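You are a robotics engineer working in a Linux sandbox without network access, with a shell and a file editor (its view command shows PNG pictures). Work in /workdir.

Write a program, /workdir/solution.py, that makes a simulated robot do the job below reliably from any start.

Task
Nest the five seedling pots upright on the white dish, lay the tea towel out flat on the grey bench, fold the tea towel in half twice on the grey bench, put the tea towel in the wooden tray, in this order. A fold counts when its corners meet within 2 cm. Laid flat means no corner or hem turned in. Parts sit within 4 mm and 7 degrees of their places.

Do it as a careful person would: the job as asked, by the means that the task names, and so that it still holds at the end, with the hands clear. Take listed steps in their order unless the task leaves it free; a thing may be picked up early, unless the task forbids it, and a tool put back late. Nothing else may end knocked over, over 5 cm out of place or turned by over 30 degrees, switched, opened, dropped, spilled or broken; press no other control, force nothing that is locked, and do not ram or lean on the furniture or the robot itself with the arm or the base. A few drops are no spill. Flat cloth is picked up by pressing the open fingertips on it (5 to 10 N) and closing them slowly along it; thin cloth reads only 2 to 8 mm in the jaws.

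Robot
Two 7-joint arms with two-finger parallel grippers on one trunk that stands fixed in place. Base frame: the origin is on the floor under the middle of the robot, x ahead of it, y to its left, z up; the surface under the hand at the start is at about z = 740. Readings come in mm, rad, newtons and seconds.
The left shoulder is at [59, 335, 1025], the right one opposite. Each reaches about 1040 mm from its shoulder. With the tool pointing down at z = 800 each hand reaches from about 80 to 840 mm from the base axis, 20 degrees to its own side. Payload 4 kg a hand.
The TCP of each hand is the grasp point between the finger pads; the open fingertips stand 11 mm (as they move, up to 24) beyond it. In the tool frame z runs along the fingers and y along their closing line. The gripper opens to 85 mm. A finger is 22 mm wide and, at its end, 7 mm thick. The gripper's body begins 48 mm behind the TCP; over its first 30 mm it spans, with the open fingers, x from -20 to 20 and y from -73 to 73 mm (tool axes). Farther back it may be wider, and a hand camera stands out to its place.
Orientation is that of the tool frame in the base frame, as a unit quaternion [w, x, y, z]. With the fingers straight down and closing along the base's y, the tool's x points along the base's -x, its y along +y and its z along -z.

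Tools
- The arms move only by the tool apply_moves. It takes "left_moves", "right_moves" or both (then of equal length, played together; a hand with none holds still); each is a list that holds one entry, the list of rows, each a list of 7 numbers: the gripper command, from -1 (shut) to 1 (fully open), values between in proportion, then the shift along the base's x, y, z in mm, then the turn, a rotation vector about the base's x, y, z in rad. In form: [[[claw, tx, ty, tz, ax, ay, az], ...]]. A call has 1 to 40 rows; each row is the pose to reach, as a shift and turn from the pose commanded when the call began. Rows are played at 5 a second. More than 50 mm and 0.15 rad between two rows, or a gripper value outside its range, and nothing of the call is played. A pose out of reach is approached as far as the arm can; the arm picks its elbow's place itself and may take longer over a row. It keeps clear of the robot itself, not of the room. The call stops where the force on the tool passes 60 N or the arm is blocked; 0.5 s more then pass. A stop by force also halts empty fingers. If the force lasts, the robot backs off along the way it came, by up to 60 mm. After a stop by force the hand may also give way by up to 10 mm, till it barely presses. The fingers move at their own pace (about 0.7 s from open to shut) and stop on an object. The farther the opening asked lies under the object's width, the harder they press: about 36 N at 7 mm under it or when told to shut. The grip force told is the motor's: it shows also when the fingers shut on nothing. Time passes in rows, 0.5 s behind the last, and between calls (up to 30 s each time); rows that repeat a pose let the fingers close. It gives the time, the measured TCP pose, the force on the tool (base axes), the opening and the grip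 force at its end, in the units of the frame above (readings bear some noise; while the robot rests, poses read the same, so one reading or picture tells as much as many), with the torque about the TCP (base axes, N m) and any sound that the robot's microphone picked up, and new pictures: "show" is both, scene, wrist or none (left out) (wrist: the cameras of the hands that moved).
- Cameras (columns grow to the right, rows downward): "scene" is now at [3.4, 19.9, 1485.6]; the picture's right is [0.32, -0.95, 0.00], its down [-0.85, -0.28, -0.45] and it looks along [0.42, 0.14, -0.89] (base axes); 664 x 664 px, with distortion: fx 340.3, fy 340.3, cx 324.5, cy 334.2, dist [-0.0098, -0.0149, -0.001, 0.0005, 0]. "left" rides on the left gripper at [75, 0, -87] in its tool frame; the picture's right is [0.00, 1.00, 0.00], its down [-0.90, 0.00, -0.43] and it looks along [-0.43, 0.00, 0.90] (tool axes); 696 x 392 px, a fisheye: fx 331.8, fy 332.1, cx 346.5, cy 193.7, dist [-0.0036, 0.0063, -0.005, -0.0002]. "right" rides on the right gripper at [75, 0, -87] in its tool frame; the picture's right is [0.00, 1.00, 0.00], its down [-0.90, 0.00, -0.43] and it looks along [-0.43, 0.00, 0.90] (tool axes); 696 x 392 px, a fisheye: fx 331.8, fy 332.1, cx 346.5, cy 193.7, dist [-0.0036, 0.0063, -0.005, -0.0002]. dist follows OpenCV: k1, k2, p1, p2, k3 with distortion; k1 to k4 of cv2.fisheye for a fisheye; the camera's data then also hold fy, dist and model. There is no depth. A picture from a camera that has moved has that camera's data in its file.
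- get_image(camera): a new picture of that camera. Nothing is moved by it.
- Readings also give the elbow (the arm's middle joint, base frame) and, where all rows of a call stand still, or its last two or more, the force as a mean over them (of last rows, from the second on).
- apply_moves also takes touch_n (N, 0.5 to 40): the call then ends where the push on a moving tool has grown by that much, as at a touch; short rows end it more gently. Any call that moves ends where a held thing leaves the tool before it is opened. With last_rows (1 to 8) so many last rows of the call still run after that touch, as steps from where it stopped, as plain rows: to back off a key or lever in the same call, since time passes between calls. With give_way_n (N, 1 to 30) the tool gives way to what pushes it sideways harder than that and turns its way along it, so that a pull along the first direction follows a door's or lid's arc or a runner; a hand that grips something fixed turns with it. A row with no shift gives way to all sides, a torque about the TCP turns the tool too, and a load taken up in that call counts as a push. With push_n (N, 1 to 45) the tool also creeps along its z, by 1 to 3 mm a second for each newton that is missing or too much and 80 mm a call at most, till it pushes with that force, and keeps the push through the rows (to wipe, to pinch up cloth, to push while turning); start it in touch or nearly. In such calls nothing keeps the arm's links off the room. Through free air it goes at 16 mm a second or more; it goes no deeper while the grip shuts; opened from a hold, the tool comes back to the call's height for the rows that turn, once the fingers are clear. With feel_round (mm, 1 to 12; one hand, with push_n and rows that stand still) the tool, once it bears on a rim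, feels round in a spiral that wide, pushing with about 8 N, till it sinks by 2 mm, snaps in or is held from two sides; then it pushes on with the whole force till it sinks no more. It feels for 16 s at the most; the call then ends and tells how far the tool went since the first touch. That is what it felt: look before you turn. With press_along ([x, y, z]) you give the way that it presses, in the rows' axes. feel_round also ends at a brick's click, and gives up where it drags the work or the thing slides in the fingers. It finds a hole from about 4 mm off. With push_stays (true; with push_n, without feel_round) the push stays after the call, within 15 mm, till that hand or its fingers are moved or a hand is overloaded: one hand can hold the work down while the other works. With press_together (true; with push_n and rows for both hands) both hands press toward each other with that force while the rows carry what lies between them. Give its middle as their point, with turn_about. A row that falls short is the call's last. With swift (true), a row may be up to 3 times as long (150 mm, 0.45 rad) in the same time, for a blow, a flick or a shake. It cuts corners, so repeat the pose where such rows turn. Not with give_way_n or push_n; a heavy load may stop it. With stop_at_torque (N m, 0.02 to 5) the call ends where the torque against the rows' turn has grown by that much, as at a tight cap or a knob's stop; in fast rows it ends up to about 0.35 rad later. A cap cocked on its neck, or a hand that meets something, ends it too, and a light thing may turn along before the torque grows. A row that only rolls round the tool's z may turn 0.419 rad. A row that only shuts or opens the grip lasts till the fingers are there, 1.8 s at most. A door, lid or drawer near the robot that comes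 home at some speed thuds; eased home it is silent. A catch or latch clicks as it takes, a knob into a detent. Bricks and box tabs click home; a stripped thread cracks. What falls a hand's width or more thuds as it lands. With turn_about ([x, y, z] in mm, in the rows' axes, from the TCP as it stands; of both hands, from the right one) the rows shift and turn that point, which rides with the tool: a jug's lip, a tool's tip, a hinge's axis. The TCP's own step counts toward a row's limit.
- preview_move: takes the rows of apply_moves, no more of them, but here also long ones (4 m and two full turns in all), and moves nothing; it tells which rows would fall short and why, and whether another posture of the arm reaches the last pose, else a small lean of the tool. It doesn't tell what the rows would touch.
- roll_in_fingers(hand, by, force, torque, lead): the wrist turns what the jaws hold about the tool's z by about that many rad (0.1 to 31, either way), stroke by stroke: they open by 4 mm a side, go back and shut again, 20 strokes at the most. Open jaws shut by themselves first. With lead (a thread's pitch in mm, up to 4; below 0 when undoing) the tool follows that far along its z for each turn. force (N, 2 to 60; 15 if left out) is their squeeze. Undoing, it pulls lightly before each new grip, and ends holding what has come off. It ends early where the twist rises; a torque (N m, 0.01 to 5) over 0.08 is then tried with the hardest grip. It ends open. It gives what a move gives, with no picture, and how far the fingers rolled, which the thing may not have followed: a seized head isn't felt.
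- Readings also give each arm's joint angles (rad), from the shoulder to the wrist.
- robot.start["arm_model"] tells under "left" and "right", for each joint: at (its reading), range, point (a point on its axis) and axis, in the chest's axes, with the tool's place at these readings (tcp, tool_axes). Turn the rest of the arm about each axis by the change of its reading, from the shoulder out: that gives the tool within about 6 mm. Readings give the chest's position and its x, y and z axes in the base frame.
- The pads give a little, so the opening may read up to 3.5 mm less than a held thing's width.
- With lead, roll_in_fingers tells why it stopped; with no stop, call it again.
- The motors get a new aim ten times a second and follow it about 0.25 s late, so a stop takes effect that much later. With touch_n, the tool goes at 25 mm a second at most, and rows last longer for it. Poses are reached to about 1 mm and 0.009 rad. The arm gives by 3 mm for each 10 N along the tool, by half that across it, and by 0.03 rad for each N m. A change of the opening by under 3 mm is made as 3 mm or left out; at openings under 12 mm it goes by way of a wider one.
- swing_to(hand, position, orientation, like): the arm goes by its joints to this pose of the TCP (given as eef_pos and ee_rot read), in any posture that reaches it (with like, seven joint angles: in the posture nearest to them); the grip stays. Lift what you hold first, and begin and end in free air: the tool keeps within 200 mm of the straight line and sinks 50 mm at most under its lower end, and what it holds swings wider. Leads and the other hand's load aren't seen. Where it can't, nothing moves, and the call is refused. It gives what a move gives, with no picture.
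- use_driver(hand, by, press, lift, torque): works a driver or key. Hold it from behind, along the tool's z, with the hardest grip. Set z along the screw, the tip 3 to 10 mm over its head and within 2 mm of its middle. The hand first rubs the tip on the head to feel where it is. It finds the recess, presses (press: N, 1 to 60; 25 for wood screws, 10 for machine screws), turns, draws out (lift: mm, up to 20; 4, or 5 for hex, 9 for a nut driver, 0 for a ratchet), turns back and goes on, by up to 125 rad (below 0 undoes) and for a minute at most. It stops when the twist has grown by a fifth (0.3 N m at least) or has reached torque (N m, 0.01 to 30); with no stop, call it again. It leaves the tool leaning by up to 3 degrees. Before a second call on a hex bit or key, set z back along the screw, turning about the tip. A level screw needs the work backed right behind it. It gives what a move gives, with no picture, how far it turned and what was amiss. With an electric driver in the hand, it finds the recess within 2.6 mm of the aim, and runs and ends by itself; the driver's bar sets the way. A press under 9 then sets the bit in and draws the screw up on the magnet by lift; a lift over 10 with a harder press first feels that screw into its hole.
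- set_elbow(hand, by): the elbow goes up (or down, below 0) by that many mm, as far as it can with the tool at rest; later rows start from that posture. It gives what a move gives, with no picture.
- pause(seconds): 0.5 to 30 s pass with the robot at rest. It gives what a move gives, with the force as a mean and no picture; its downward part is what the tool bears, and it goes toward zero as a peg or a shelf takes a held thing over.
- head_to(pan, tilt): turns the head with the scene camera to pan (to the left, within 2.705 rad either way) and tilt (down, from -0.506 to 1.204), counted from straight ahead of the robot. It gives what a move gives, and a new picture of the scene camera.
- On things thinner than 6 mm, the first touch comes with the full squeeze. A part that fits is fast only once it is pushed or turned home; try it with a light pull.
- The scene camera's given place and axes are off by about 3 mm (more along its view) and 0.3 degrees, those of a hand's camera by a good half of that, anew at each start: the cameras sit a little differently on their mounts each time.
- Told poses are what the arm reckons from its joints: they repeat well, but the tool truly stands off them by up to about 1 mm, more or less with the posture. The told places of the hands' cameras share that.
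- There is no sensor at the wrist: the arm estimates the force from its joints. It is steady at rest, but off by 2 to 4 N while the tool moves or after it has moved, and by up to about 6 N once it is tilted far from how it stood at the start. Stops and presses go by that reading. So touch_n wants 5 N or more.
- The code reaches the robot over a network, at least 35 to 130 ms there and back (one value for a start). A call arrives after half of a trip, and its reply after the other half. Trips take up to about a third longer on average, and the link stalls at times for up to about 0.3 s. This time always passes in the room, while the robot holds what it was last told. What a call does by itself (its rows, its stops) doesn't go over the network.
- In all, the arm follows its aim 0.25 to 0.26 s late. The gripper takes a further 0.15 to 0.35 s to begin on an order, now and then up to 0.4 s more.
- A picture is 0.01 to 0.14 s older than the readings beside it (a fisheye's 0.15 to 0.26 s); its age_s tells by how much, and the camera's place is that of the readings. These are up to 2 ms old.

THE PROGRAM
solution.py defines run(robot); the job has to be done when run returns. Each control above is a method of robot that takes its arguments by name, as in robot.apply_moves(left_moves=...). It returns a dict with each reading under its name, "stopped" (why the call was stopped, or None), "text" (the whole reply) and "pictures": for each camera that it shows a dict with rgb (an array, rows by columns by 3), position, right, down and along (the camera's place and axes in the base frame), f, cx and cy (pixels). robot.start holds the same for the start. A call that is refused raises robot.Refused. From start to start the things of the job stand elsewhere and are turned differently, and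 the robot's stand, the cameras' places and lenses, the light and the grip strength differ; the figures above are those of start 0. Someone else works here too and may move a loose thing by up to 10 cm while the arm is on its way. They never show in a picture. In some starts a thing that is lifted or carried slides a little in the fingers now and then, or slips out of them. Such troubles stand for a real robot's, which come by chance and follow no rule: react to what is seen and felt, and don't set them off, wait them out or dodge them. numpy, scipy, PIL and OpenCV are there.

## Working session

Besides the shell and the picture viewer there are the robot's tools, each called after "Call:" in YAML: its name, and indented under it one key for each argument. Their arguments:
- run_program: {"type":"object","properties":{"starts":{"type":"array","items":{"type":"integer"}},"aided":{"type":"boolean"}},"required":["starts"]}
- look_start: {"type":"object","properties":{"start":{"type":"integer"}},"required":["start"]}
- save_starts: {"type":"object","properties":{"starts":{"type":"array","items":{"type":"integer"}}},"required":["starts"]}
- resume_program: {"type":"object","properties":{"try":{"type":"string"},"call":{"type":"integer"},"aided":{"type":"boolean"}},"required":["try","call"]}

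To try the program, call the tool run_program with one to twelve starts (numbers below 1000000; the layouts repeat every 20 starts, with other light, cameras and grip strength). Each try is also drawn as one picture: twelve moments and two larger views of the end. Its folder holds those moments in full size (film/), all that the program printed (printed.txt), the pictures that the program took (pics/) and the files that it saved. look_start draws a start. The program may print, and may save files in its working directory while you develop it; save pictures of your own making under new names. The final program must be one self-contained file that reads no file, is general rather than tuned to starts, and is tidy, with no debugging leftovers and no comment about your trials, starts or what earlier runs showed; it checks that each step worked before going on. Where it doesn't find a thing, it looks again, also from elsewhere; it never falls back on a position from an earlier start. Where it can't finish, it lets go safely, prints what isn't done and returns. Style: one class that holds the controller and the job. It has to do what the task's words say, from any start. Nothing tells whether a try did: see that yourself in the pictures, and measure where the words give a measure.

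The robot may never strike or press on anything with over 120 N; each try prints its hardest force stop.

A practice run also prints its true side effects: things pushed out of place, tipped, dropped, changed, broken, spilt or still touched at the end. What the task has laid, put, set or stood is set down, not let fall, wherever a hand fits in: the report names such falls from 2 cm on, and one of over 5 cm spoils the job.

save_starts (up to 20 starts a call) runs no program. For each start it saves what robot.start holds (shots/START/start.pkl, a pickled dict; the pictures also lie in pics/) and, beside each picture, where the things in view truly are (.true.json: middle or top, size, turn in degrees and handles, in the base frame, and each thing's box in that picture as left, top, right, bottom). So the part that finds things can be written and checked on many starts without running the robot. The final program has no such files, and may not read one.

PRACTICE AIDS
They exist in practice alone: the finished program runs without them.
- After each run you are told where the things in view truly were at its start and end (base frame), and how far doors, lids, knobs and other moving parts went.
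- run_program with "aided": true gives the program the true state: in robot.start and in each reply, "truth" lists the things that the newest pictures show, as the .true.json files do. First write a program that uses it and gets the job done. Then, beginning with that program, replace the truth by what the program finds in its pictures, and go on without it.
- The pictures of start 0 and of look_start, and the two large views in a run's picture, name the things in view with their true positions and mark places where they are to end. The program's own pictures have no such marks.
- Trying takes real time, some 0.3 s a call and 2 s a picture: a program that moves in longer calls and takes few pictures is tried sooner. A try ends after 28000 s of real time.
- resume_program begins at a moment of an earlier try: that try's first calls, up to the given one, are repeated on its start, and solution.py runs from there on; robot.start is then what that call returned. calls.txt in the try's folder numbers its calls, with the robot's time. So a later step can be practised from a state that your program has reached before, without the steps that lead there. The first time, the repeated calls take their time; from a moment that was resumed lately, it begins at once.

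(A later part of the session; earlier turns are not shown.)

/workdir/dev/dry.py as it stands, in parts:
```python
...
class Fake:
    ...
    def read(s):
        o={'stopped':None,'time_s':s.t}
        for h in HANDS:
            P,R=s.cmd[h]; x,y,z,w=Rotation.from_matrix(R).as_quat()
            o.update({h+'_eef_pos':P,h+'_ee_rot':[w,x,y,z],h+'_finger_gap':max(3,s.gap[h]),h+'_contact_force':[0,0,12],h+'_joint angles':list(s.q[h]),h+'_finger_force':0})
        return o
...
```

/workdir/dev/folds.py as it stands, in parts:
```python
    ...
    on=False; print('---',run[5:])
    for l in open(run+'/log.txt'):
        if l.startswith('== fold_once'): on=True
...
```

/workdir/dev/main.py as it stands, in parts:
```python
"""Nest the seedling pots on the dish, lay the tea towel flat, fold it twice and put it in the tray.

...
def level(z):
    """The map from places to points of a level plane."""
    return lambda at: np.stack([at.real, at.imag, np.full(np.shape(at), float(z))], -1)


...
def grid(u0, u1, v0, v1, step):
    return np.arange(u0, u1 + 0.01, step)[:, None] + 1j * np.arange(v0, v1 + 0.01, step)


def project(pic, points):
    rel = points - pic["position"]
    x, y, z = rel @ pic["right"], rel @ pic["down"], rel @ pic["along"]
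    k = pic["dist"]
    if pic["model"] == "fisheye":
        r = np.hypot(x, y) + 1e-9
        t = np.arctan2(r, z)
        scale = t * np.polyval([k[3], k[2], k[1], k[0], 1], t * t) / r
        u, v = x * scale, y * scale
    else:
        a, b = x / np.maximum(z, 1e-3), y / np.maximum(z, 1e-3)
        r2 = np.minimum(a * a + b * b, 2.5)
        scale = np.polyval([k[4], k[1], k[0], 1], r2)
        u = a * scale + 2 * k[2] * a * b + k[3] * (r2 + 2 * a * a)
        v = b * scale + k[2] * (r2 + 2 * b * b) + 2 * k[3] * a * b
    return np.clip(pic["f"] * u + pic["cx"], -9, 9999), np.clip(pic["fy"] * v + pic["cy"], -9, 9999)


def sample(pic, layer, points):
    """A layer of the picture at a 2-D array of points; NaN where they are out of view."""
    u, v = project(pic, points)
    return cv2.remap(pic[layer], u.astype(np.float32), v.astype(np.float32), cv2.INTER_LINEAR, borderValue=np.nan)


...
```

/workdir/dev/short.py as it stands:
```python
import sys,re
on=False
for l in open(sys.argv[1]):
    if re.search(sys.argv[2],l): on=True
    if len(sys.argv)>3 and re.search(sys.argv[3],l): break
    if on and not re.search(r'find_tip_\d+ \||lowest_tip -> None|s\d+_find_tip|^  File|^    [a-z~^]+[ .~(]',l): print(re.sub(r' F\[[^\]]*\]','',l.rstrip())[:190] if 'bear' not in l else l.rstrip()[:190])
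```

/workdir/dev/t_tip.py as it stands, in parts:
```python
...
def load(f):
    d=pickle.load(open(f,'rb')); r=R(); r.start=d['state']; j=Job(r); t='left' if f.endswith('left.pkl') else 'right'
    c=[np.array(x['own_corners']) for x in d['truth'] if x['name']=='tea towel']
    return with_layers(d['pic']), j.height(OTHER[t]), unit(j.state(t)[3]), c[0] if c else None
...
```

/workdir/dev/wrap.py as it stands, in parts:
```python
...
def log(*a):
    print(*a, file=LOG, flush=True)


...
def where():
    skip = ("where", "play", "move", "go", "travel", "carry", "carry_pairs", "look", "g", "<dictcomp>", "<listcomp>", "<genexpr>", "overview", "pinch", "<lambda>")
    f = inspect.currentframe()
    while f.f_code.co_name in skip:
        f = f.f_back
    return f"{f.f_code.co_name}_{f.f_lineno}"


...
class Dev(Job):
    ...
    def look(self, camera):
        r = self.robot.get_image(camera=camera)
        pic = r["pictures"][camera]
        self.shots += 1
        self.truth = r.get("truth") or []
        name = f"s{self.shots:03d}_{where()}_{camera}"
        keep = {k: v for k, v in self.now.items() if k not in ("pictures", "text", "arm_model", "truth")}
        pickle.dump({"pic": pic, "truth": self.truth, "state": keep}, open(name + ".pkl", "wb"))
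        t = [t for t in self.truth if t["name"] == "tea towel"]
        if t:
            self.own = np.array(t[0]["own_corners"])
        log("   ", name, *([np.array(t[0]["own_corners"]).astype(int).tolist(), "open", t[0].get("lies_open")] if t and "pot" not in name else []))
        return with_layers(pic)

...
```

View /workdir/viz/a.png

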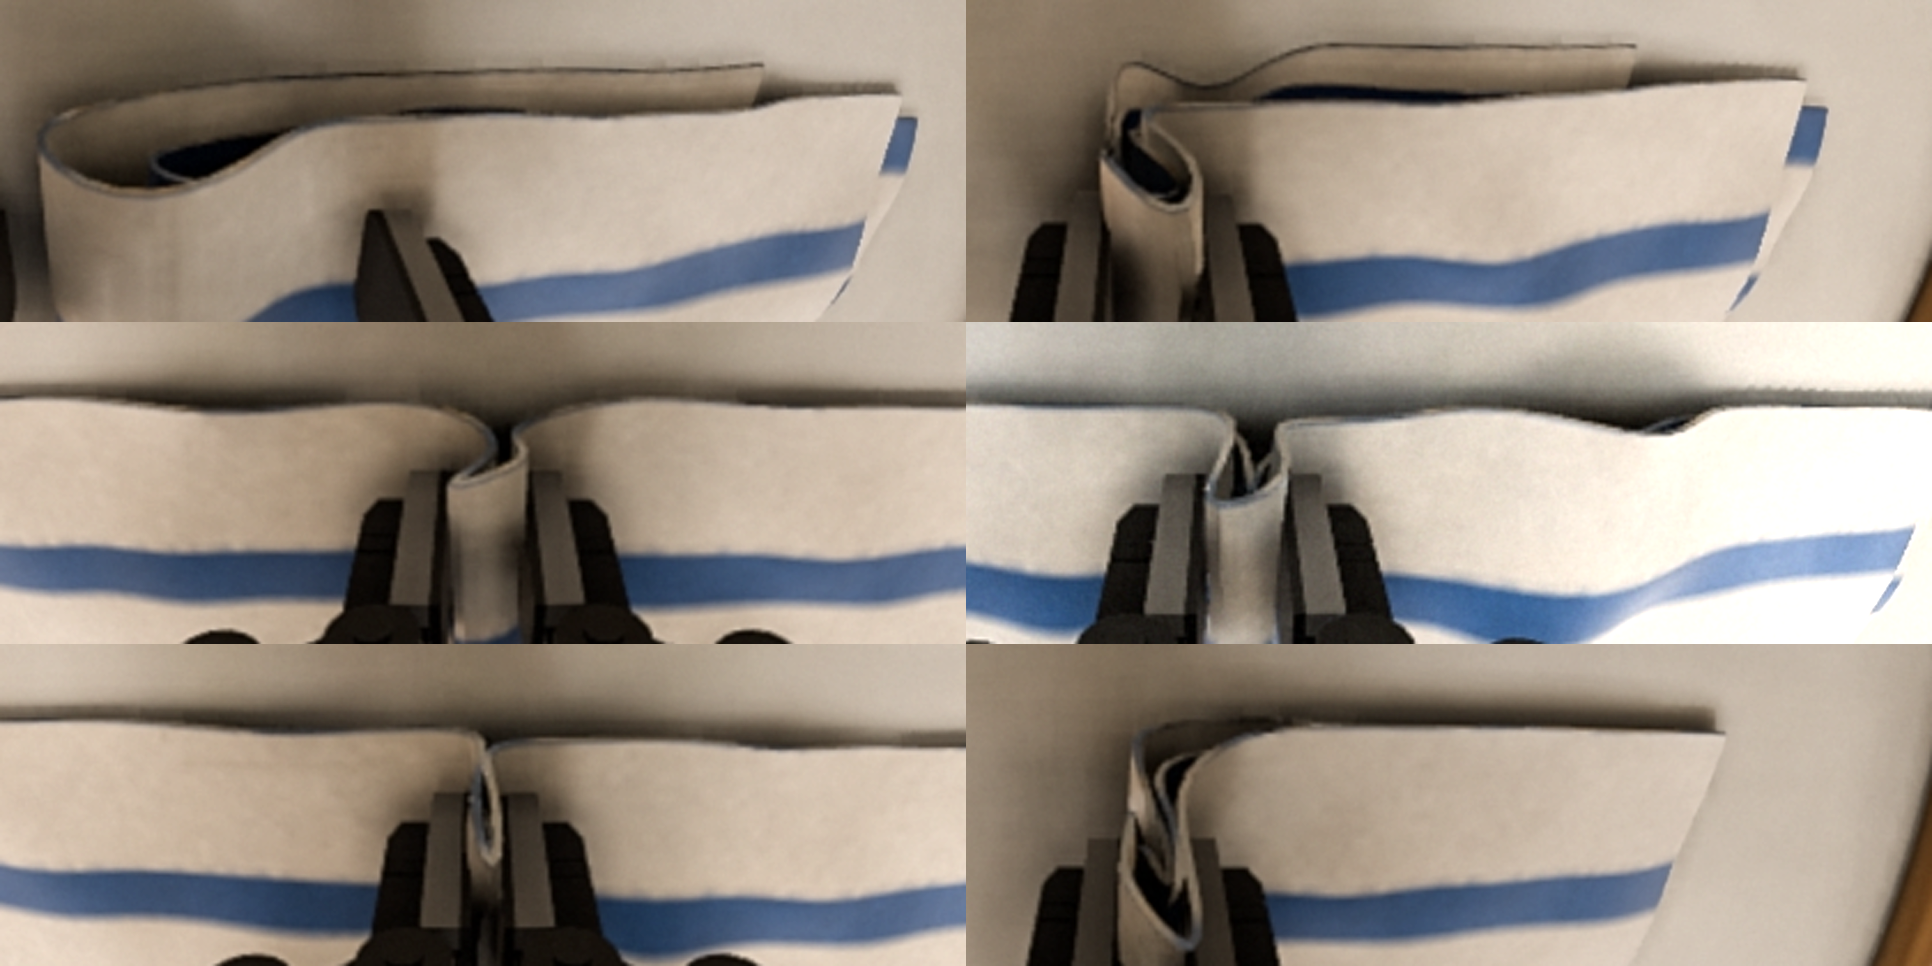

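```bash
cd /workdir; cat > dev/both.py <<'E'
"""both.py out cols x0 x1 px stage-regex runs... : merged top view of the left+right pictures that follow each stage mark"""
import sys,pickle,os,re; sys.path.insert(0,'dev')
import numpy as np, cv2
from main import *
out,cols=sys.argv[1],int(sys.argv[2]); x0,x1,px=map(float,sys.argv[3:6]); rx=sys.argv[6]
ims=[]
for run in sys.argv[7:]:
    L=open(run+'/log.txt').read().splitlines()
    for i,l in enumerate(L):
        if re.match('== '+rx,l):
            names=[]
            for m in L[i+1:]:
                if m.startswith('=='): break
                k=re.match(r'\s+(s\d+_\w+_(left|right))',m)
                if k: names.append(k[1])
            if len(names)<2: continue
            ds=[pickle.load(open(f'{run}/{n}.pkl','rb')) for n in names[:2]]
            yc=np.mean([d['pic']['position'][1] for d in ds])
            y0,y1=yc-220,yc+220
            cells=grid(x0,x1,y0,y1,px)[::-1,::-1]
            v=[]
            for d in ds:
                pic=dict(d['pic']); pic['c']=pic['rgb'].astype(np.float32)
                v.append(np.nan_to_num(sample(pic,'c',level(742)(cells))))
            im=np.clip(np.where((cells.imag>yc)[...,None],v[0],v[1])*1.15,0,255).astype(np.uint8)[:,:,::-1].copy()
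            for t in ds[0]['truth']:
                if t['name']=='tea towel':
                    for k,c in enumerate(t['own_corners']):
                        p=(int((y1-c[1])/px),int((x1-c[0])/px)); cv2.circle(im,p,2,(0,0,255),-1)
            cv2.putText(im,run.split('start')[1]+' '+names[0][:4],(4,14),0,0.5,(0,120,0),2); ims.append(im)
while len(ims)%cols: ims.append(ims[0]*0)
cv2.imwrite(out,np.vstack([np.hstack(ims[i:i+cols]) for i in range(0,len(ims),cols)]))
print(len(ims))
E
python dev/both.py viz/a.png 10 160 730 2.2 check_flat runs/016_start{0,3,4,8,9,10,11,12,13,15}
```

```text
40
```

View /workdir/viz/a.png

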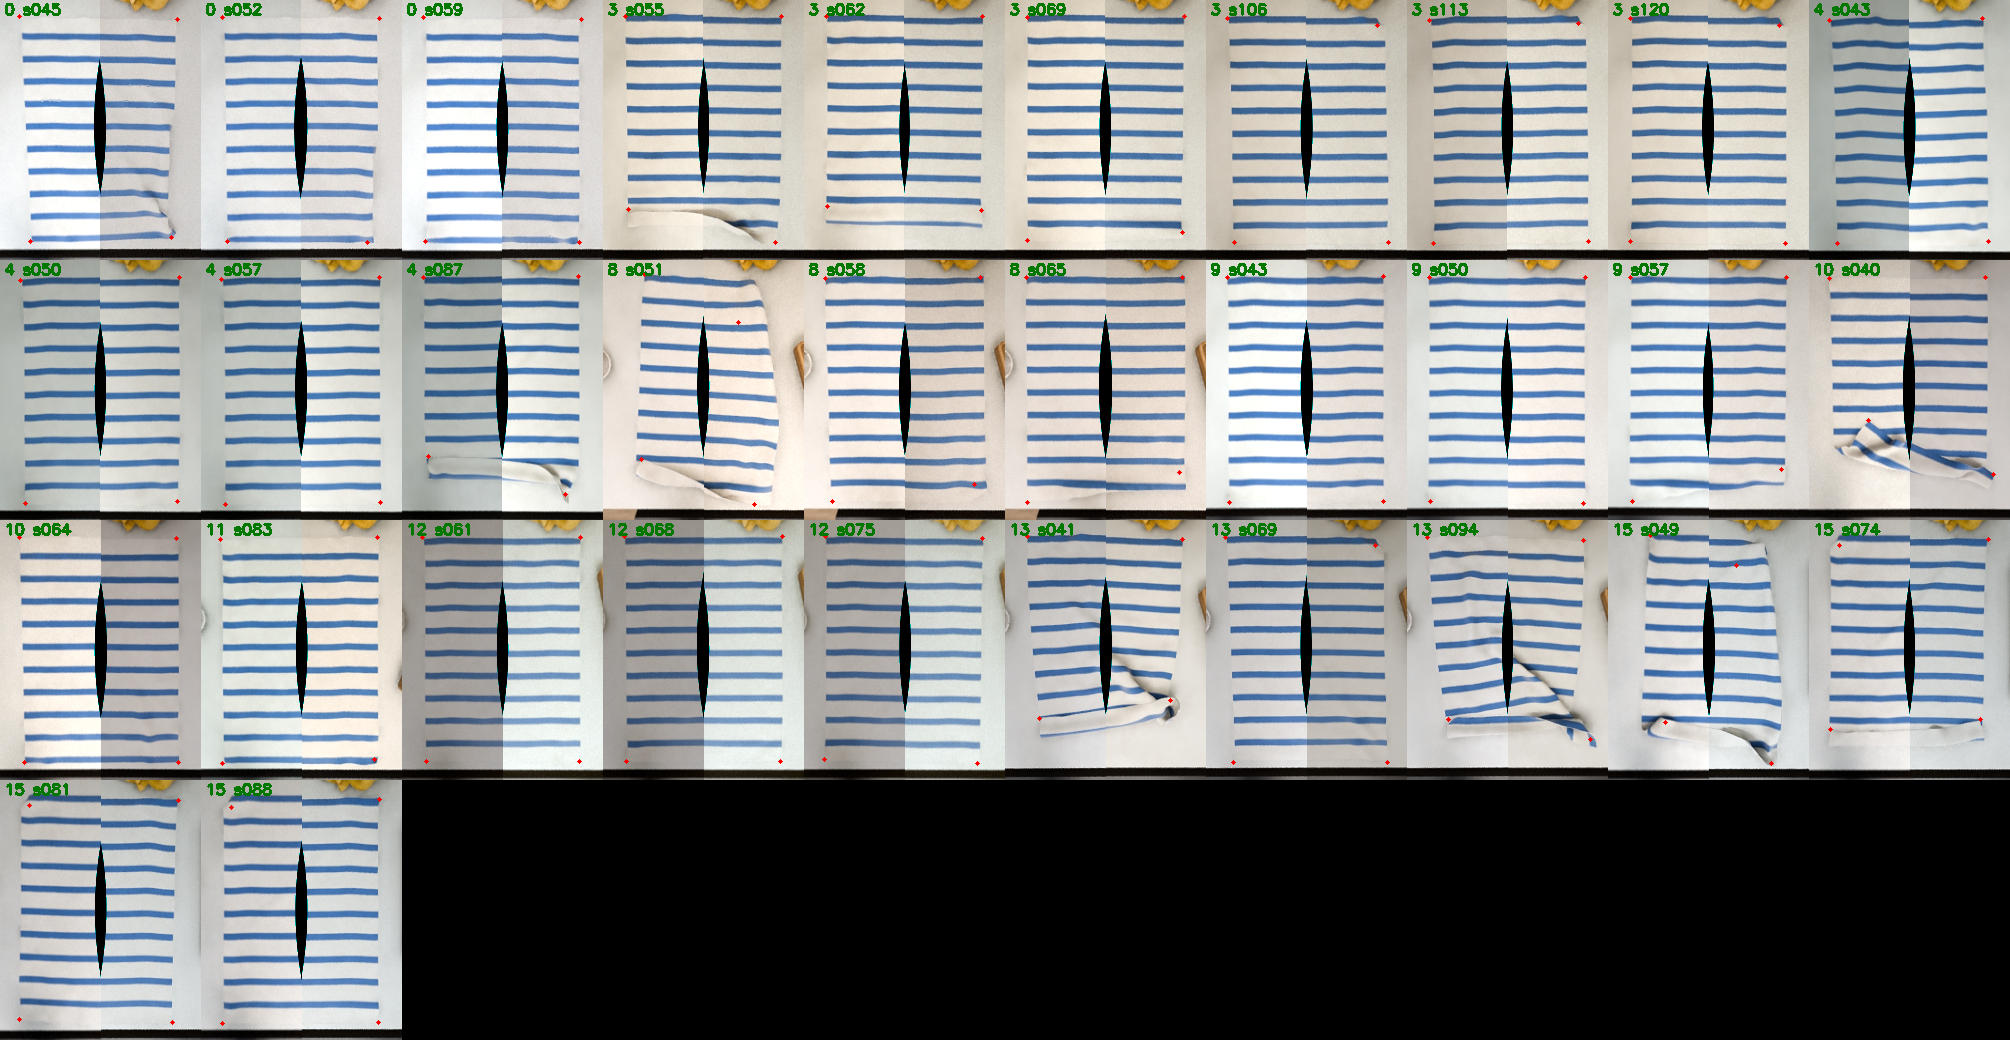

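```bash
cd /workdir; for s in 3 13 15; do echo "--- $s"; grep -E "^==|take_lowest.*gap [0-9]\.|shut_" runs/016_start$s/log.txt | sed -E 's/ F\[[^]]*\]//g' | cut -c1-130 | grep -v -E "smooth|check_flat" | head -60; done | cut -c1-120 | awk '{printf "%s\n",$0}' | head -120; python - <<'E'
import pickle,cv2,numpy as np,glob,sys
sys.path.insert(0,'dev')
from main import *
ims=[]
for s,n,k in [(3,70,1),(3,107,None),(3,112,None),(3,121,None),(13,70,None),(13,68,None),(15,74,None),(15,79,None),(15,88,None),(0,53,None)]:
    f=glob.glob(f'runs/016_start{s}/s{n:03d}_*')[0]
    d=pickle.load(open(f,'rb')); pic=d['pic']
    c=np.array([t for t in d['truth'] if t['name']=='tea towel'][0]['own_corners'])
    side=1 if 'left' in f.split('_')[-1] else -1
    far=-1 if (s,n) in((3,70),(0,53)) else 1
    p=c[np.argmax(c[:,0]*far+c[:,1]*side)]
    u,v=project(pic,p); u=int(np.clip(u,45,650)); v=int(np.clip(v,45,346))
    im=cv2.resize(np.ascontiguousarray(pic['rgb'][v-45:v+45,u-45:u+45,::-1]),None,fx=4.3,fy=4.3,interpolation=cv2.INTER_CUBIC)
    im=np.clip(im*1.3,0,255).astype(np.uint8)
    cv2.putText(im,f'{s} {n} {p}',(4,14),0,0.5,(0,0,255),1); ims.append(im)
cv2.imwrite('viz/a.png',np.vstack([np.hstack(ims[:5]),np.hstack(ims[5:])]))
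E
```

```text
--- 3
== nest_pots() after call 1
== grab_heap(left) after call 71
== take_lowest(left) after call 76
156s/687 take_lowest_693 | r 539.6-51.1j z939.4 gap 1.7 gf 31 
159s/712 take_lowest_695 | l 540.7+0.0j z1187.8 gap 5.3 gf 31 STOP stopped in row 14 (left hand): the force on the tool 
160s/718 take_lowest_697 | l 540.7+0.4j z1173.7 gap 5.3 gf 30 | r 539.8-50.2j z941.8 gap 1.7 gf 31 
== take_lowest(right) after call 110
202s/968 take_lowest_693 | l 530.2-3.9j z972.0 gap 1.9 gf 31 
205s/989 take_lowest_695 | r 540.5+0.1j z1512.3 gap 1.7 gf 31 STOP stopped in row 15 (right hand): the force on the tool
206s/994 take_lowest_697 | r 540.0+0.5j z1498.1 gap 1.7 gf 31 | l 530.2-4.2j z972.8 gap 1.9 gf 32 
== take_lowest(left) after call 145
231s/1146 take_lowest_693 | r 499.7+91.1j z949.4 gap 1.2 gf 31 
235s/1171 take_lowest_695 | l 540.9-0.2j z1509.2 gap 1.9 gf 31 STOP stopped in row 14 (left hand): the force on the tool
236s/1179 take_lowest_697 | l 540.2-0.1j z1495.2 gap 1.9 gf 32 | r 500.0+90.5j z951.0 gap 1.2 gf 31 
== lay_diagonal(565.7) after call 160
== pinch_peak() after call 166
259s/1341 shut_623 | l 417.5+140.4j z742.2 gap 3.6 gf 31 
== spread() after call 171
== pinch_near_hem() after call 197
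326s/1627 shut_623 | l 322.1+350.8j z741.8 gap 3.1 gf 31 | r 267.3+54.6j z741.7 gap 2.9 gf 12 
== spread() after call 204
== pinch_near_hem() after call 230
395s/1975 shut_623 | l 274.9+356.1j z751.6 gap 3.1 gf 31 | r 269.9+51.0j z742.6 gap 3.6 gf 10 
== spread() after call 236
== let_go <run_path>.Trouble: the towel does not lie flat
== grab_heap(left) after call 267
== take_lowest(left) after call 272
535s/2574 take_lowest_693 | r 498.5+70.9j z955.2 gap 1.9 gf 31 
537s/2580 take_lowest_695 | l 540.5+0.5j z1244.6 gap 1.9 gf 31 STOP stopped in row 9 (left hand): the force on the tool 
538s/2582 take_lowest_697 | l 540.3-0.5j z1230.0 gap 1.9 gf 31 | r 498.8+70.6j z955.9 gap 1.9 gf 31 
== take_lowest(right) after call 330
565s/2723 take_lowest_693 | l 493.7-32.4j z961.8 gap 1.9 gf 31 
568s/2739 take_lowest_695 | r 540.1-0.7j z1512.4 gap 1.9 gf 31 STOP stopped in row 15 (right hand): the force on the too
569s/2744 take_lowest_697 | r 540.4-0.5j z1498.5 gap 1.9 gf 31 | l 493.8-32.2j z964.4 gap 1.9 gf 31 
== lay_diagonal(549.1) after call 345
== pinch_peak() after call 351
593s/2817 shut_623 | l 413.2+129.5j z742.0 gap 12.7 gf 31 
== spread() after call 357
== pinch_near_hem() after call 383
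660s/3113 shut_623 | l 230.5+343.1j z748.0 gap 2.4 gf 31 | r 267.7+42.3j z741.8 gap 2.9 gf 14 
== spread() after call 389
== pinch_near_hem() after call 415
727s/3391 shut_623 | l 230.2+341.3j z746.7 gap 4.3 gf 30 | r 234.7+43.1j z741.5 gap 2.9 gf 8 
== spread() after call 421
== let_go <run_path>.Trouble: the towel does not lie flat
--- 13
== nest_pots() after call 1
== grab_heap(left) after call 71
== take_lowest(left) after call 76
156s/642 take_lowest_693 | r 528.1-48.2j z973.3 gap 2.1 gf 21 
159s/669 take_lowest_695 | l 539.7-0.8j z1224.5 gap 6.3 gf 15 STOP stopped in row 13 (left hand): the force on the tool 
160s/675 take_lowest_697 | l 539.7-0.0j z1210.6 gap 6.3 gf 16 | r 528.2-47.2j z975.6 gap 2.1 gf 21 
== take_lowest(right) after call 108
184s/820 take_lowest_693 | l 623.3+6.7j z958.0 gap 2.1 gf 31 
187s/843 take_lowest_695 | r 540.8+0.1j z1507.5 gap 2.3 gf 21 STOP stopped in row 14 (right hand): the force on the tool
188s/850 take_lowest_697 | r 539.3+0.4j z1493.0 gap 2.3 gf 21 | l 623.0+6.6j z959.3 gap 2.1 gf 31 
== lay_diagonal(553.3) after call 123
== pinch_peak() after call 129
214s/1023 shut_623 | l 409.4+130.7j z741.7 gap 3.6 gf 6 
== spread() after call 135
== let_go <run_path>.Trouble: a corner of the towel does not show
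== grab_heap(left) after call 166
== take_lowest(left) after call 171
333s/1592 take_lowest_693 | r 544.4+61.1j z973.9 gap 2.3 gf 6 
336s/1615 take_lowest_695 | l 540.3-0.2j z1299.5 gap 2.1 gf 31 STOP stopped in row 12 (left hand): the force on the tool
337s/1622 take_lowest_697 | l 539.9-0.1j z1284.8 gap 2.1 gf 30 | r 544.1+60.8j z977.1 gap 2.3 gf 6 
== take_lowest(right) after call 200
365s/1818 take_lowest_693 | l 526.3-11.7j z974.0 gap 1.7 gf 31 
367s/1833 take_lowest_695 | r 540.4-0.7j z1487.5 gap 2.7 gf 7 STOP stopped in row 10 (right hand): the force on the tool
368s/1839 take_lowest_697 | r 540.0-0.7j z1473.5 gap 2.7 gf 7 | l 526.0-11.7j z974.7 gap 1.7 gf 31 
== take_lowest(left) after call 219
394s/1975 take_lowest_693 | r 564.2-30.2j z945.5 gap 1.7 gf 30 
398s/1983 take_lowest_695 | l 539.9+0.1j z1513.8 gap 1.7 gf 31 STOP stopped in row 15 (left hand): the force on the tool
398s/1985 take_lowest_697 | l 539.9+0.6j z1499.5 gap 1.7 gf 31 | r 564.3-29.7j z947.6 gap 1.7 gf 30 
== lay_diagonal(566.0) after call 235
== pinch_peak() after call 241
424s/2071 shut_623 | l 459.4+103.4j z741.5 gap 3.1 gf 4 
== spread() after call 246
== pinch_near_hem() after call 271
== let_go <run_path>.Trouble: the towel's near hem is out of shape
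== grab_heap(left) after call 280
== take_lowest(left) after call 285
535s/2546 take_lowest_693 | r 614.0+20.9j z985.0 gap 1.7 gf 31 
539s/2568 take_lowest_695 | l 539.9-0.8j z1326.3 gap 2.1 gf 4 STOP stopped in row 17 (left hand): the force on the tool 
540s/2575 take_lowest_697 | l 540.2-0.8j z1312.2 gap 2.1 gf 5 | r 613.3+21.5j z987.6 gap 1.7 gf 31 
== take_lowest(right) after call 317
575s/2736 take_lowest_693 | l 537.4+5.8j z955.6 gap 1.7 gf 31 
579s/2756 take_lowest_695 | r 540.4-0.5j z1514.6 gap 1.7 gf 31 STOP stopped in row 15 (right hand): the force on the too
579s/2761 take_lowest_697 | r 540.0-0.7j z1501.1 gap 1.7 gf 31 | l 537.6+5.5j z956.9 gap 1.7 gf 31 
== lay_diagonal(556.7) after call 332
== pinch_peak() after call 338
604s/2852 shut_623 | l 395.7+98.1j z741.7 gap 2.7 gf 12 
== spread() after call 343
== let_go <run_path>.Trouble: a corner of the towel does not show
--- 15
== nest_pots() after call 1
== grab_heap(left) after call 77
== take_lowest(left) after call 82
164s/620 take_lowest_693 | r 535.9-44.7j z959.3 gap 1.7 gf 27 
167s/654 take_lowest_695 | l 540.1-0.8j z1222.3 gap 5.3 gf 26 STOP stopped in row 13 (left hand): the force on the tool 
168s/661 take_lowest_697 | l 539.7+0.1j z1208.0 gap 5.3 gf 27 | r 535.5-43.7j z961.5 gap 1.7 gf 26 
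== take_lowest(right) after call 114
194s/814 take_lowest_693 | l 551.6-17.8j z967.9 gap 1.9 gf 27 
197s/828 take_lowest_695 | r 540.5-0.4j z1506.1 gap 1.7 gf 26 STOP stopped in row 13 (right hand): the force on the tool
198s/832 take_lowest_697 | r 540.2-0.5j z1492.5 gap 1.7 gf 27 | l 551.5-18.0j z968.6 gap 1.9 gf 27 
== take_lowest(left) after call 132
222s/966 take_lowest_693 | r 595.4-48.4j z946.1 gap 1.9 gf 27 
226s/988 take_lowest_695 | l 540.5+0.3j z1524.8 gap 1.9 gf 26 STOP stopped in row 17 (left hand): the force on the tool 
226s/992 take_lowest_697 | l 540.2-0.1j z1510.0 gap 1.9 gf 27 | r 595.3-48.3j z948.5 gap 1.9 gf 26 
== lay_diagonal(579.6) after call 147
== pinch_peak() after call 153
251s/1128 shut_623 | l 383.8+120.1j z742.4 gap 12.5 gf 26 
== spread() after call 159
== pinch_near_hem() after call 185
== let_go <run_path>.Trouble: a corner of the towel does not show
== grab_heap(left) after call 194
== take_lowest(left) after call 199
369s/1660 take_lowest_693 | r 508.8+38.8j z917.1 gap 1.7 gf 27 
373s/1684 take_lowest_695 | l 539.4+0.5j z1273.6 gap 1.9 gf 4 STOP stopped in row 15 (left hand): the force on the tool 
```

View /workdir/viz/a.png

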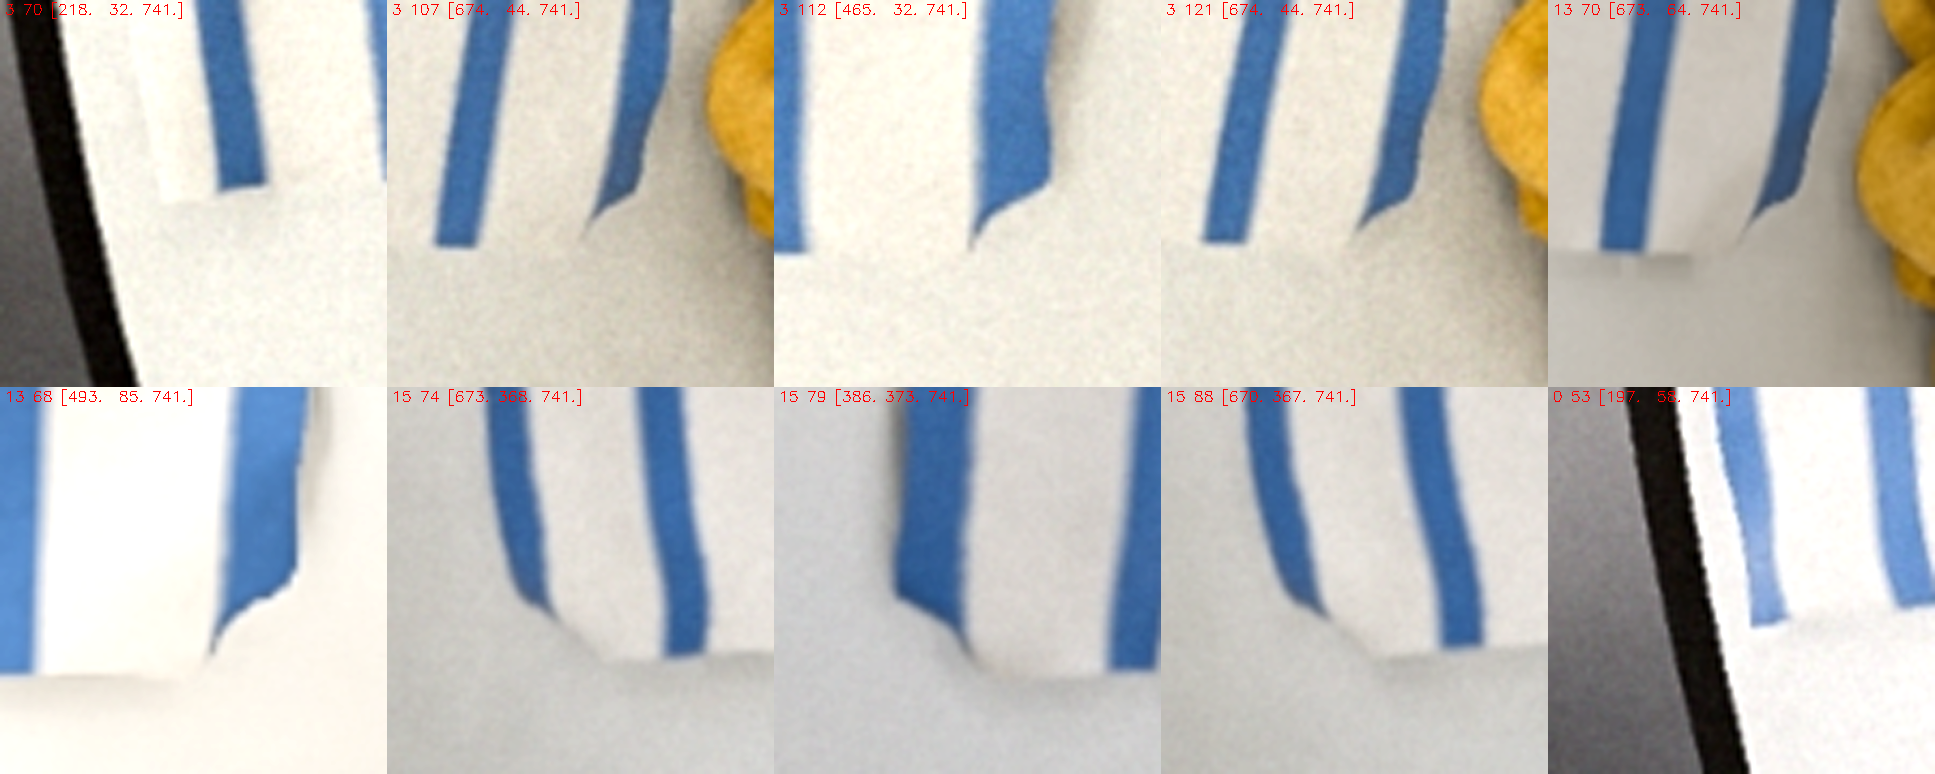

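```bash
cd /workdir; python dev/short.py runs/016_start0/log.txt 'nest_pots' 'grab_heap' | cut -c1-150 | sed -n 20,75p; for s in 8 9; do echo "--- $s"; tail -22 runs/016_start$s/log.txt | sed -E 's/ F\[[^]]*\]//g' | grep -v -E "^  File|^    [a-z~^]+[ .~(]" | cut -c1-170; done
```

```text
37s/78 set_pot_600 | l 507.4+507.1j z783.4 gap 58.0 gf 21 STOP stopped in row 15 (left hand): the force on the tool changed by as much as was asked; t
38s/81 set_pot_601 | l 507.4+507.1j z783.4 gap 72.5 gf 0
39s/83 set_pot_602 | l 506.5+506.9j z827.4 gap 72.5 gf 0
42s/86 take_pot_544 | l 402.0+494.2j z831.2 gap 75.1 gf 0
    s008_take_pot_545_left
43s/88 take_pot_553 | l 398.6+495.3j z803.8 gap 75.1 gf 0
44s/90 take_pot_554 | l 399.9+496.0j z779.6 gap 75.1 gf 0
46s/92 take_pot_556 | l 400.0+496.0j z779.7 gap 58.0 gf 21
48s/94 set_pot_594 | l 452.1+507.8j z852.2 gap 58.0 gf 21
    s009_set_pot_595_left
49s/98 set_pot_599 | l 507.5+507.4j z853.3 gap 58.0 gf 21
52s/104 set_pot_600 | l 506.6+507.8j z801.5 gap 58.0 gf 21 STOP stopped in row 12 (left hand): the force on the tool changed by as much as was asked; 
53s/105 set_pot_601 | l 506.6+507.8j z801.4 gap 71.9 gf 0
54s/106 set_pot_602 | l 505.6+507.8j z846.0 gap 72.5 gf 0
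56s/109 take_pot_544 | l 358.3+593.7j z831.0 gap 75.1 gf 0
    s010_take_pot_545_left
57s/112 take_pot_553 | l 354.3+598.9j z803.7 gap 75.1 gf 0
58s/113 take_pot_554 | l 353.8+598.5j z779.4 gap 75.1 gf 0
60s/115 take_pot_556 | l 353.8+598.5j z779.6 gap 57.7 gf 21
62s/121 set_pot_594 | l 452.6+507.4j z871.1 gap 57.7 gf 21
    s011_set_pot_595_left
63s/126 set_pot_599 | l 506.5+507.5j z870.7 gap 57.7 gf 21
66s/134 set_pot_600 | l 506.9+507.9j z819.8 gap 57.7 gf 21 STOP stopped in row 12 (left hand): the force on the tool changed by as much as was asked; 
68s/137 set_pot_601 | l 506.9+507.9j z819.8 gap 71.9 gf 0
69s/139 set_pot_602 | l 507.1+507.2j z863.6 gap 71.9 gf 0
71s/142 take_pot_544 | l 288.9+508.3j z831.1 gap 75.1 gf 0
    s012_take_pot_545_left
72s/145 take_pot_553 | l 284.1+511.2j z803.6 gap 75.1 gf 0
73s/148 take_pot_554 | l 283.1+510.9j z779.0 gap 75.1 gf 0
75s/150 take_pot_556 | l 283.1+510.9j z779.2 gap 56.8 gf 21
76s/154 set_pot_594 | l 425.1+530.5j z889.3 gap 51.9 gf 0 MISS 34 STOP stopped in row 8 (left hand): the held thing left the tool; the commanded pose 
79s/157 nest_pots_526 | l 365.0+453.7j z1049.9 gap 85.3 gf 0
    s013_nest_pots_526_left
83s/164 take_pot_544 | l 341.7+436.4j z831.2 gap 74.5 gf 0
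    s014_take_pot_545_left
      fit_lying_pot -> (337.8+431.3j, 4.47, 0.97)
88s/172 stand_up_574 | l 333.3+414.6j z811.3 gap 77.1 gf 0
91s/177 stand_up_575 | l 339.4+435.8j z759.0 gap 77.1 gf 0
92s/179 stand_up_576 | l 340.2+435.9j z759.0 gap 57.1 gf 21
99s/196 stand_up_583 | l 436.6+668.3j z795.5 gap 57.1 gf 21
101s/201 stand_up_585 | l 436.6+668.4j z780.9 gap 57.1 gf 21 STOP stopped in row 6 (left hand): the force on the tool changed by as much as was asked;
102s/204 stand_up_586 | l 436.6+668.4j z780.9 gap 76.3 gf 0
103s/205 stand_up_587 | l 436.5+696.0j z804.3 gap 76.3 gf 0 MISS 109
104s/207 nest_pots_526 | l 435.1+695.7j z828.3 gap 76.3 gf 0 MISS 346
105s/209 nest_pots_526 | l 435.0+695.0j z845.9 gap 85.3 gf 0 MISS 298
106s/211 nest_pots_526 | l 434.9+694.4j z861.0 gap 85.3 gf 0 MISS 224
107s/212 nest_pots_526 | l 434.4+693.5j z872.3 gap 85.3 gf 0 MISS 184
108s/213 nest_pots_526 | l 434.2+693.3j z883.1 gap 85.3 gf 0 MISS 223
108s/214 nest_pots_526 | l 434.1+694.0j z892.9 gap 85.3 gf 0 MISS 282
111s/218 nest_pots_526 | l 436.8+426.7j z1050.1 gap 85.3 gf 0
    s015_nest_pots_526_left
114s/226 take_pot_544 | l 438.8+670.3j z830.4 gap 74.5 gf 0
    s016_take_pot_545_left
115s/229 take_pot_553 | l 434.2+676.7j z804.4 gap 74.5 gf 0
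117s/231 take_pot_554 | l 433.2+676.8j z778.6 gap 74.5 gf 0
118s/234 take_pot_556 | l 433.2+676.9j z778.7 gap 57.1 gf 21
--- 8
<run_path>.Trouble: a corner of the towel does not show

During handling of the above exception, another exception occurred:

Traceback (most recent call last):
RuntimeError: enough

    s090_run_1159_scene [[172, 442, 738], [475, 525, 741], [500, 321, 741], [169, 184, 772]] open 0.55
--- 9
<run_path>.Trouble: a corner of the towel does not show

During handling of the above exception, another exception occurred:

Traceback (most recent call last):
RuntimeError: enough

    s082_run_1159_scene [[185, 321, 766], [497, 334, 741], [468, 176, 765], [195, 26, 741]] open 0.45
```

```bash
cd /workdir; cat dev/dry.py; python - <<'E'
import json,glob,numpy as np
for s in range(20):
    t=json.load(open(glob.glob(f'/workdir/shots/{s}/pics/*scene*.true.json')[0]))
    t=t if isinstance(t,list) else t.get('things',t)
    P=[(round(o.get('middle',o.get('centre',o.get('top')))[0]),round(o.get('middle',o.get('centre',o.get('top')))[1])) for o in t if 'pot' in o['name']]
    D=[(o['name'][:6],[round(v) for v in o.get('middle',o.get('centre',o.get('top')))[:2]],o.get('yaw')) for o in t if 'tray' in o['name'] or 'dish' in o['name'] or 'saucer' in o['name']]
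    print(s,P,D)
E
```

```text
"""Kinematic dry run with stubbed vision: catches Python errors, reach problems and arm clashes."""
import sys,json,pickle,inspect; sys.path.insert(0,'dev')
import numpy as np, main, geo
from main import *
def seg(a,b,c,d):
    t=np.linspace(0,1,12)[:,None]; return np.linalg.norm((a+t*(b-a))[:,None]-(c+t*(d-c))[None],axis=2).min()
class Fake:
    class Refused(Exception): pass
    def __init__(s,S):
        s.start=S; s.q={h:np.array(S[h+'_joint angles']) for h in HANDS}; s.gap={h:85 for h in HANDS}; s.t=0; s.said={}
        s.cmd={h:geo.fk(h,s.q[h])[:2] for h in HANDS}; s.start=dict(S,**s.read())
    def read(s):
        o={'stopped':None,'time_s':s.t}
        for h in HANDS:
            P,R=s.cmd[h]; x,y,z,w=Rotation.from_matrix(R).as_quat()
            o.update({h+'_eef_pos':P,h+'_ee_rot':[w,x,y,z],h+'_finger_gap':max(3,s.gap[h]),h+'_contact_force':[0,0,12],h+'_joint angles':list(s.q[h]),h+'_finger_force':0})
        return o
    def say(s,kind,v):
        f=[x for x in inspect.stack() if x.function not in ('say','apply_moves','play','move','go','travel','carry','carry_pairs','press','pinch','bear_down','slide','shut')][0]
        k=(f.function,f.lineno,kind); s.said[k]=max(s.said.get(k,-1e9),round(v,2))
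    def apply_moves(s,left_moves=None,right_moves=None,**k):
        mv={h:m[0] for h,m in zip(HANDS,(left_moves,right_moves)) if m}
        base=dict(s.cmd); n=len(list(mv.values())[0]); assert n<=40
        for h,m in mv.items():
            m=np.array([[0]*7]+m); assert np.linalg.norm(np.diff(m[:,1:4],axis=0),axis=1).max()<=50
            r=Rotation.from_rotvec(m[:,4:]); assert (r[1:]*r[:-1].inv()).magnitude().max()<=0.15
        for i in range(n):
            for h,m in mv.items():
                p=base[h][0]+m[i][1:4]; r=Rotation.from_rotvec(m[i][4:])*Rotation.from_matrix(base[h][1])
                q=s.q[h].copy(); q[2]*=0.9
                s.q[h],e,er=geo.ik(h,p,r,q,40); s.cmd[h]=p,r.as_matrix(); s.gap[h]=(m[i][0]+1)*42.5
                if e>2 or er>0.02: s.say(h+' short',e+100*er)
            C={}
            for h in HANDS:
                P,R,pts,_=geo.fk(h,s.q[h])
                C[h]=[(pts[1],pts[3],50),(pts[3],pts[5],47),(pts[5],P-R[:,2]*100,47),(P-R[:,2]*100,P+R[:,2]*15,22),(P-R[:,2]*110+R[:,0]*30,P-R[:,2]*100+R[:,0]*80,28),(P-R[:,2]*150,P-R[:,2]*150-R[:,0]*55,28)]
            N=['upper','fore','wrist','fingers','camera','back']
            d,i1,i2=min((seg(a,b,c,e)-r1-r2,i1,i2) for i1,(a,b,r1) in enumerate(C['left']) for i2,(c,e,r2) in enumerate(C['right']))
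            if d<20: s.say(f'clash {N[i1]}/{N[i2]}',-d)
            for h in HANDS:
                d=min(seg(a,b,np.array([3,10,740.]),np.array([3,20,1520.]))-r-50 for a,b,r in C[h])
                if d<0: s.say('trunk',-d)
                if s.stack is not None:
                    d=min(seg(a,b,s.stack-[0,0,100],s.stack)-r-29 for a,b,r in C[h])
                    if d<30: s.say('stack',-d)
        s.t+=n*.2+.5
        return s.read()
    stack=None
    def head_to(s,**k): return s.read()
    def swing_to(s,hand,like,**k):
        P,R=s.cmd[hand]; s.q[hand]=geo.ik(hand,P,Rotation.from_matrix(R),like)[0]; s.say('swing '+hand,1); return s.read()
    def pause(s,**k): return s.read()
    def get_image(s,camera): return s.start
DX,DY=0,0
def go(n):
    S=pickle.load(open(f'shots/{n}/start.pkl','rb'))
    T=json.load(open(f'shots/{n}/pics/000_left.true.json'))['things']+json.load(open(f'shots/{n}/pics/000_scene.true.json'))['things']
    pots=list({complex(*t['centre'][:2]) for t in T if t['name']=='seedling pot'}); dish=[complex(*t['centre'][:2]) for t in T if t['name']=='white dish'][0]
    main.find_pots=lambda pic,z:list(pots); main.find_dish=lambda *a:(dish,1); main.fit_rim=lambda pic,l,g,z,*a:(g,z,1)
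    def fs(pic,plane,count,width,window,guess,reach,angles):
        ax=heading(np.mean(angles)); return guess-ax*complex(window[0]+window[1],window[2]+window[3])/2,ax,1
    main.find_stripes=fs; main.hanging_outline=lambda *a:np.array([900.]); main.lowest_tip=lambda *a:np.array([540+DX,DY,950.])
    def fc(pic,guess,side,bearings,reach):
        ax=heading(np.mean(bearings)); return guess-ax*(26+35j*side),ax,bool(ax.real>0),True
    main.find_corner=fc; main.find_edge=lambda *a:181.
    tr=[t for t in T if t['name']=='wooden tray'][0]; ax=heading(np.radians(tr['yaw'])); ax=ax if abs(ax.real)>.7 else 1j*ax
    main.find_tray=lambda p:(complex(*tr['centre'][:2]),ax*np.sign(ax.real),315,235)
    R=Fake(S)
    ns=dict(vars(main),log=lambda *a:0,rnd=str,traceback=__import__('traceback'))
    exec('class X(Job):\n    pass\n'+(open('dev/'+EXTRA).read() if EXTRA else ''),ns)
    class D(ns['X']):
        layout=n; own=np.array([[500,40,741],[500,45,741],[500,380,741],[500,385,741.]]); truth=[dict(name='tea towel',corners=[[280,50,741],[520,50,741],[280,230,741],[520,230,741]])]
        GAP2=GAP3=60; PUSH2=PUSH3=9; INSET=20; TILT3=0
        def let_go(s):
            import traceback; traceback.print_exc(); raise SystemExit
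        def check_flat(s):
            o=Job.check_flat(s); s.k=getattr(s,'k',0)+1
            return o if s.k>1 else None
        def take_lowest(s,h): Job.take_lowest(s,h); return 570
        def has_pot(s): return True
        def locate_stack(s,pic): pass
        def flatten(s): R.stack=np.array([dish.real,dish.imag,850]); return Job.flatten(s)
    D(R).work()
    print(n,'time',round(R.t)); 
    for k,v in R.said.items(): print('   ',k,v)
EXTRA=sys.argv[1] if not sys.argv[1].isdigit() else ''
for n in sys.argv[1+bool(EXTRA):]: go(int(n))
0 [(267, 610), (284, 511), (356, 599), (401, 497), (490, 595)] [('white ', [507, 508], -81.0), ('linen ', [392, -193], -81.0), ('wooden', [392, -193], -81.0)]
1 [(268, 535), (279, 438), (386, 573), (390, 477), (491, 543)] [('white ', [506, 419], -80.0), ('linen ', [488, -188], -71.0), ('wooden', [488, -188], -71.0)]
2 [(278, 589), (291, 503), (407, 607), (382, 470), (490, 595)] [('white ', [516, 462], -72.0), ('linen ', [477, -170], -72.0), ('wooden', [477, -170], -72.0)]
3 [(300, 631), (278, 513), (401, 613), (380, 501), (483, 583)] [('white ', [514, 488], -100.0), ('linen ', [470, -206], -68.0), ('wooden', [470, -206], -68.0)]
4 [(275, 618), (282, 508), (380, 598), (407, 502), (480, 590)] [('white ', [510, 474], -116.0), ('linen ', [413, -221], -112.0), ('wooden', [413, -221], -112.0)]
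5 [(256, 610), (295, 487), (370, 604), (393, 500), (485, 598)] [('white ', [511, 482], -87.0), ('linen ', [456, -225], -89.0), ('wooden', [456, -225], -89.0)]
6 [(276, 593), (276, 488), (380, 594), (404, 513), (494, 600)] [('white ', [505, 479], -76.0), ('linen ', [482, -148], -79.0), ('wooden', [482, -148], -79.0)]
7 [(257, 577), (290, 500), (374, 605), (413, 481), (491, 579)] [('white ', [509, 482], -85.0), ('linen ', [382, -178], -98.0), ('wooden', [382, -178], -98.0)]
8 [(263, 690), (290, 597), (373, 691), (388, 593), (487, 679)] [('white ', [498, 548], -69.0), ('linen ', [422, -31], -75.0), ('wooden', [422, -31], -75.0)]
9 [(273, 582), (290, 500), (376, 601), (377, 475), (480, 598)] [('white ', [508, 472], -96.0), ('linen ', [414, -227], -103.0), ('wooden', [414, -227], -103.0)]
10 [(297, 580), (281, 494), (401, 599), (391, 511), (490, 595)] [('white ', [512, 497], -107.0), ('linen ', [407, -212], -87.0), ('wooden', [407, -212], -87.0)]
11 [(295, 610), (288, 516), (414, 623), (381, 491), (490, 595)] [('white ', [511, 464], -113.0), ('linen ', [454, -158], -114.0), ('wooden', [454, -158], -114.0)]
12 [(308, 633), (280, 522), (401, 580), (406, 486), (492, 583)] [('white ', [508, 472], -90.0), ('linen ', [489, -127], -79.0), ('wooden', [489, -127], -79.0)]
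13 [(268, 621), (285, 520), (380, 618), (387, 501), (483, 596)] [('white ', [506, 463], -71.0), ('linen ', [454, -137], -74.0), ('wooden', [454, -137], -74.0)]
14 [(267, 541), (291, 450), (394, 567), (405, 480), (490, 545)] [('white ', [504, 430], -94.0), ('linen ', [415, -196], -116.0), ('wooden', [415, -196], -116.0)]
15 [(255, 600), (280, 487), (369, 623), (392, 496), (481, 583)] [('white ', [509, 488], -78.0), ('linen ', [487, -132], -91.0), ('wooden', [487, -132], -91.0)]
16 [(289, 593), (292, 488), (384, 603), (380, 471), (489, 587)] [('white ', [509, 449], -51.0), ('linen ', [480, -169], -113.0), ('wooden', [480, -169], -113.0)]
17 [(271, 582), (291, 492), (398, 606), (413, 498), (491, 591)] [('white ', [511, 481], -95.0), ('linen ', [408, -139], -92.0), ('wooden', [408, -139], -92.0)]
18 [(282, 580), (294, 488), (391, 615), (376, 469), (479, 599)] [('white ', [505, 456], -94.0), ('linen ', [430, -182], -85.0), ('wooden', [430, -182], -85.0)]
19 [(276, 634), (279, 493), (389, 590), (414, 478), (480, 592)] [('white ', [506, 476], -85.0), ('linen ', [420, -229], -116.0), ('wooden', [420, -229], -116.0)]
```

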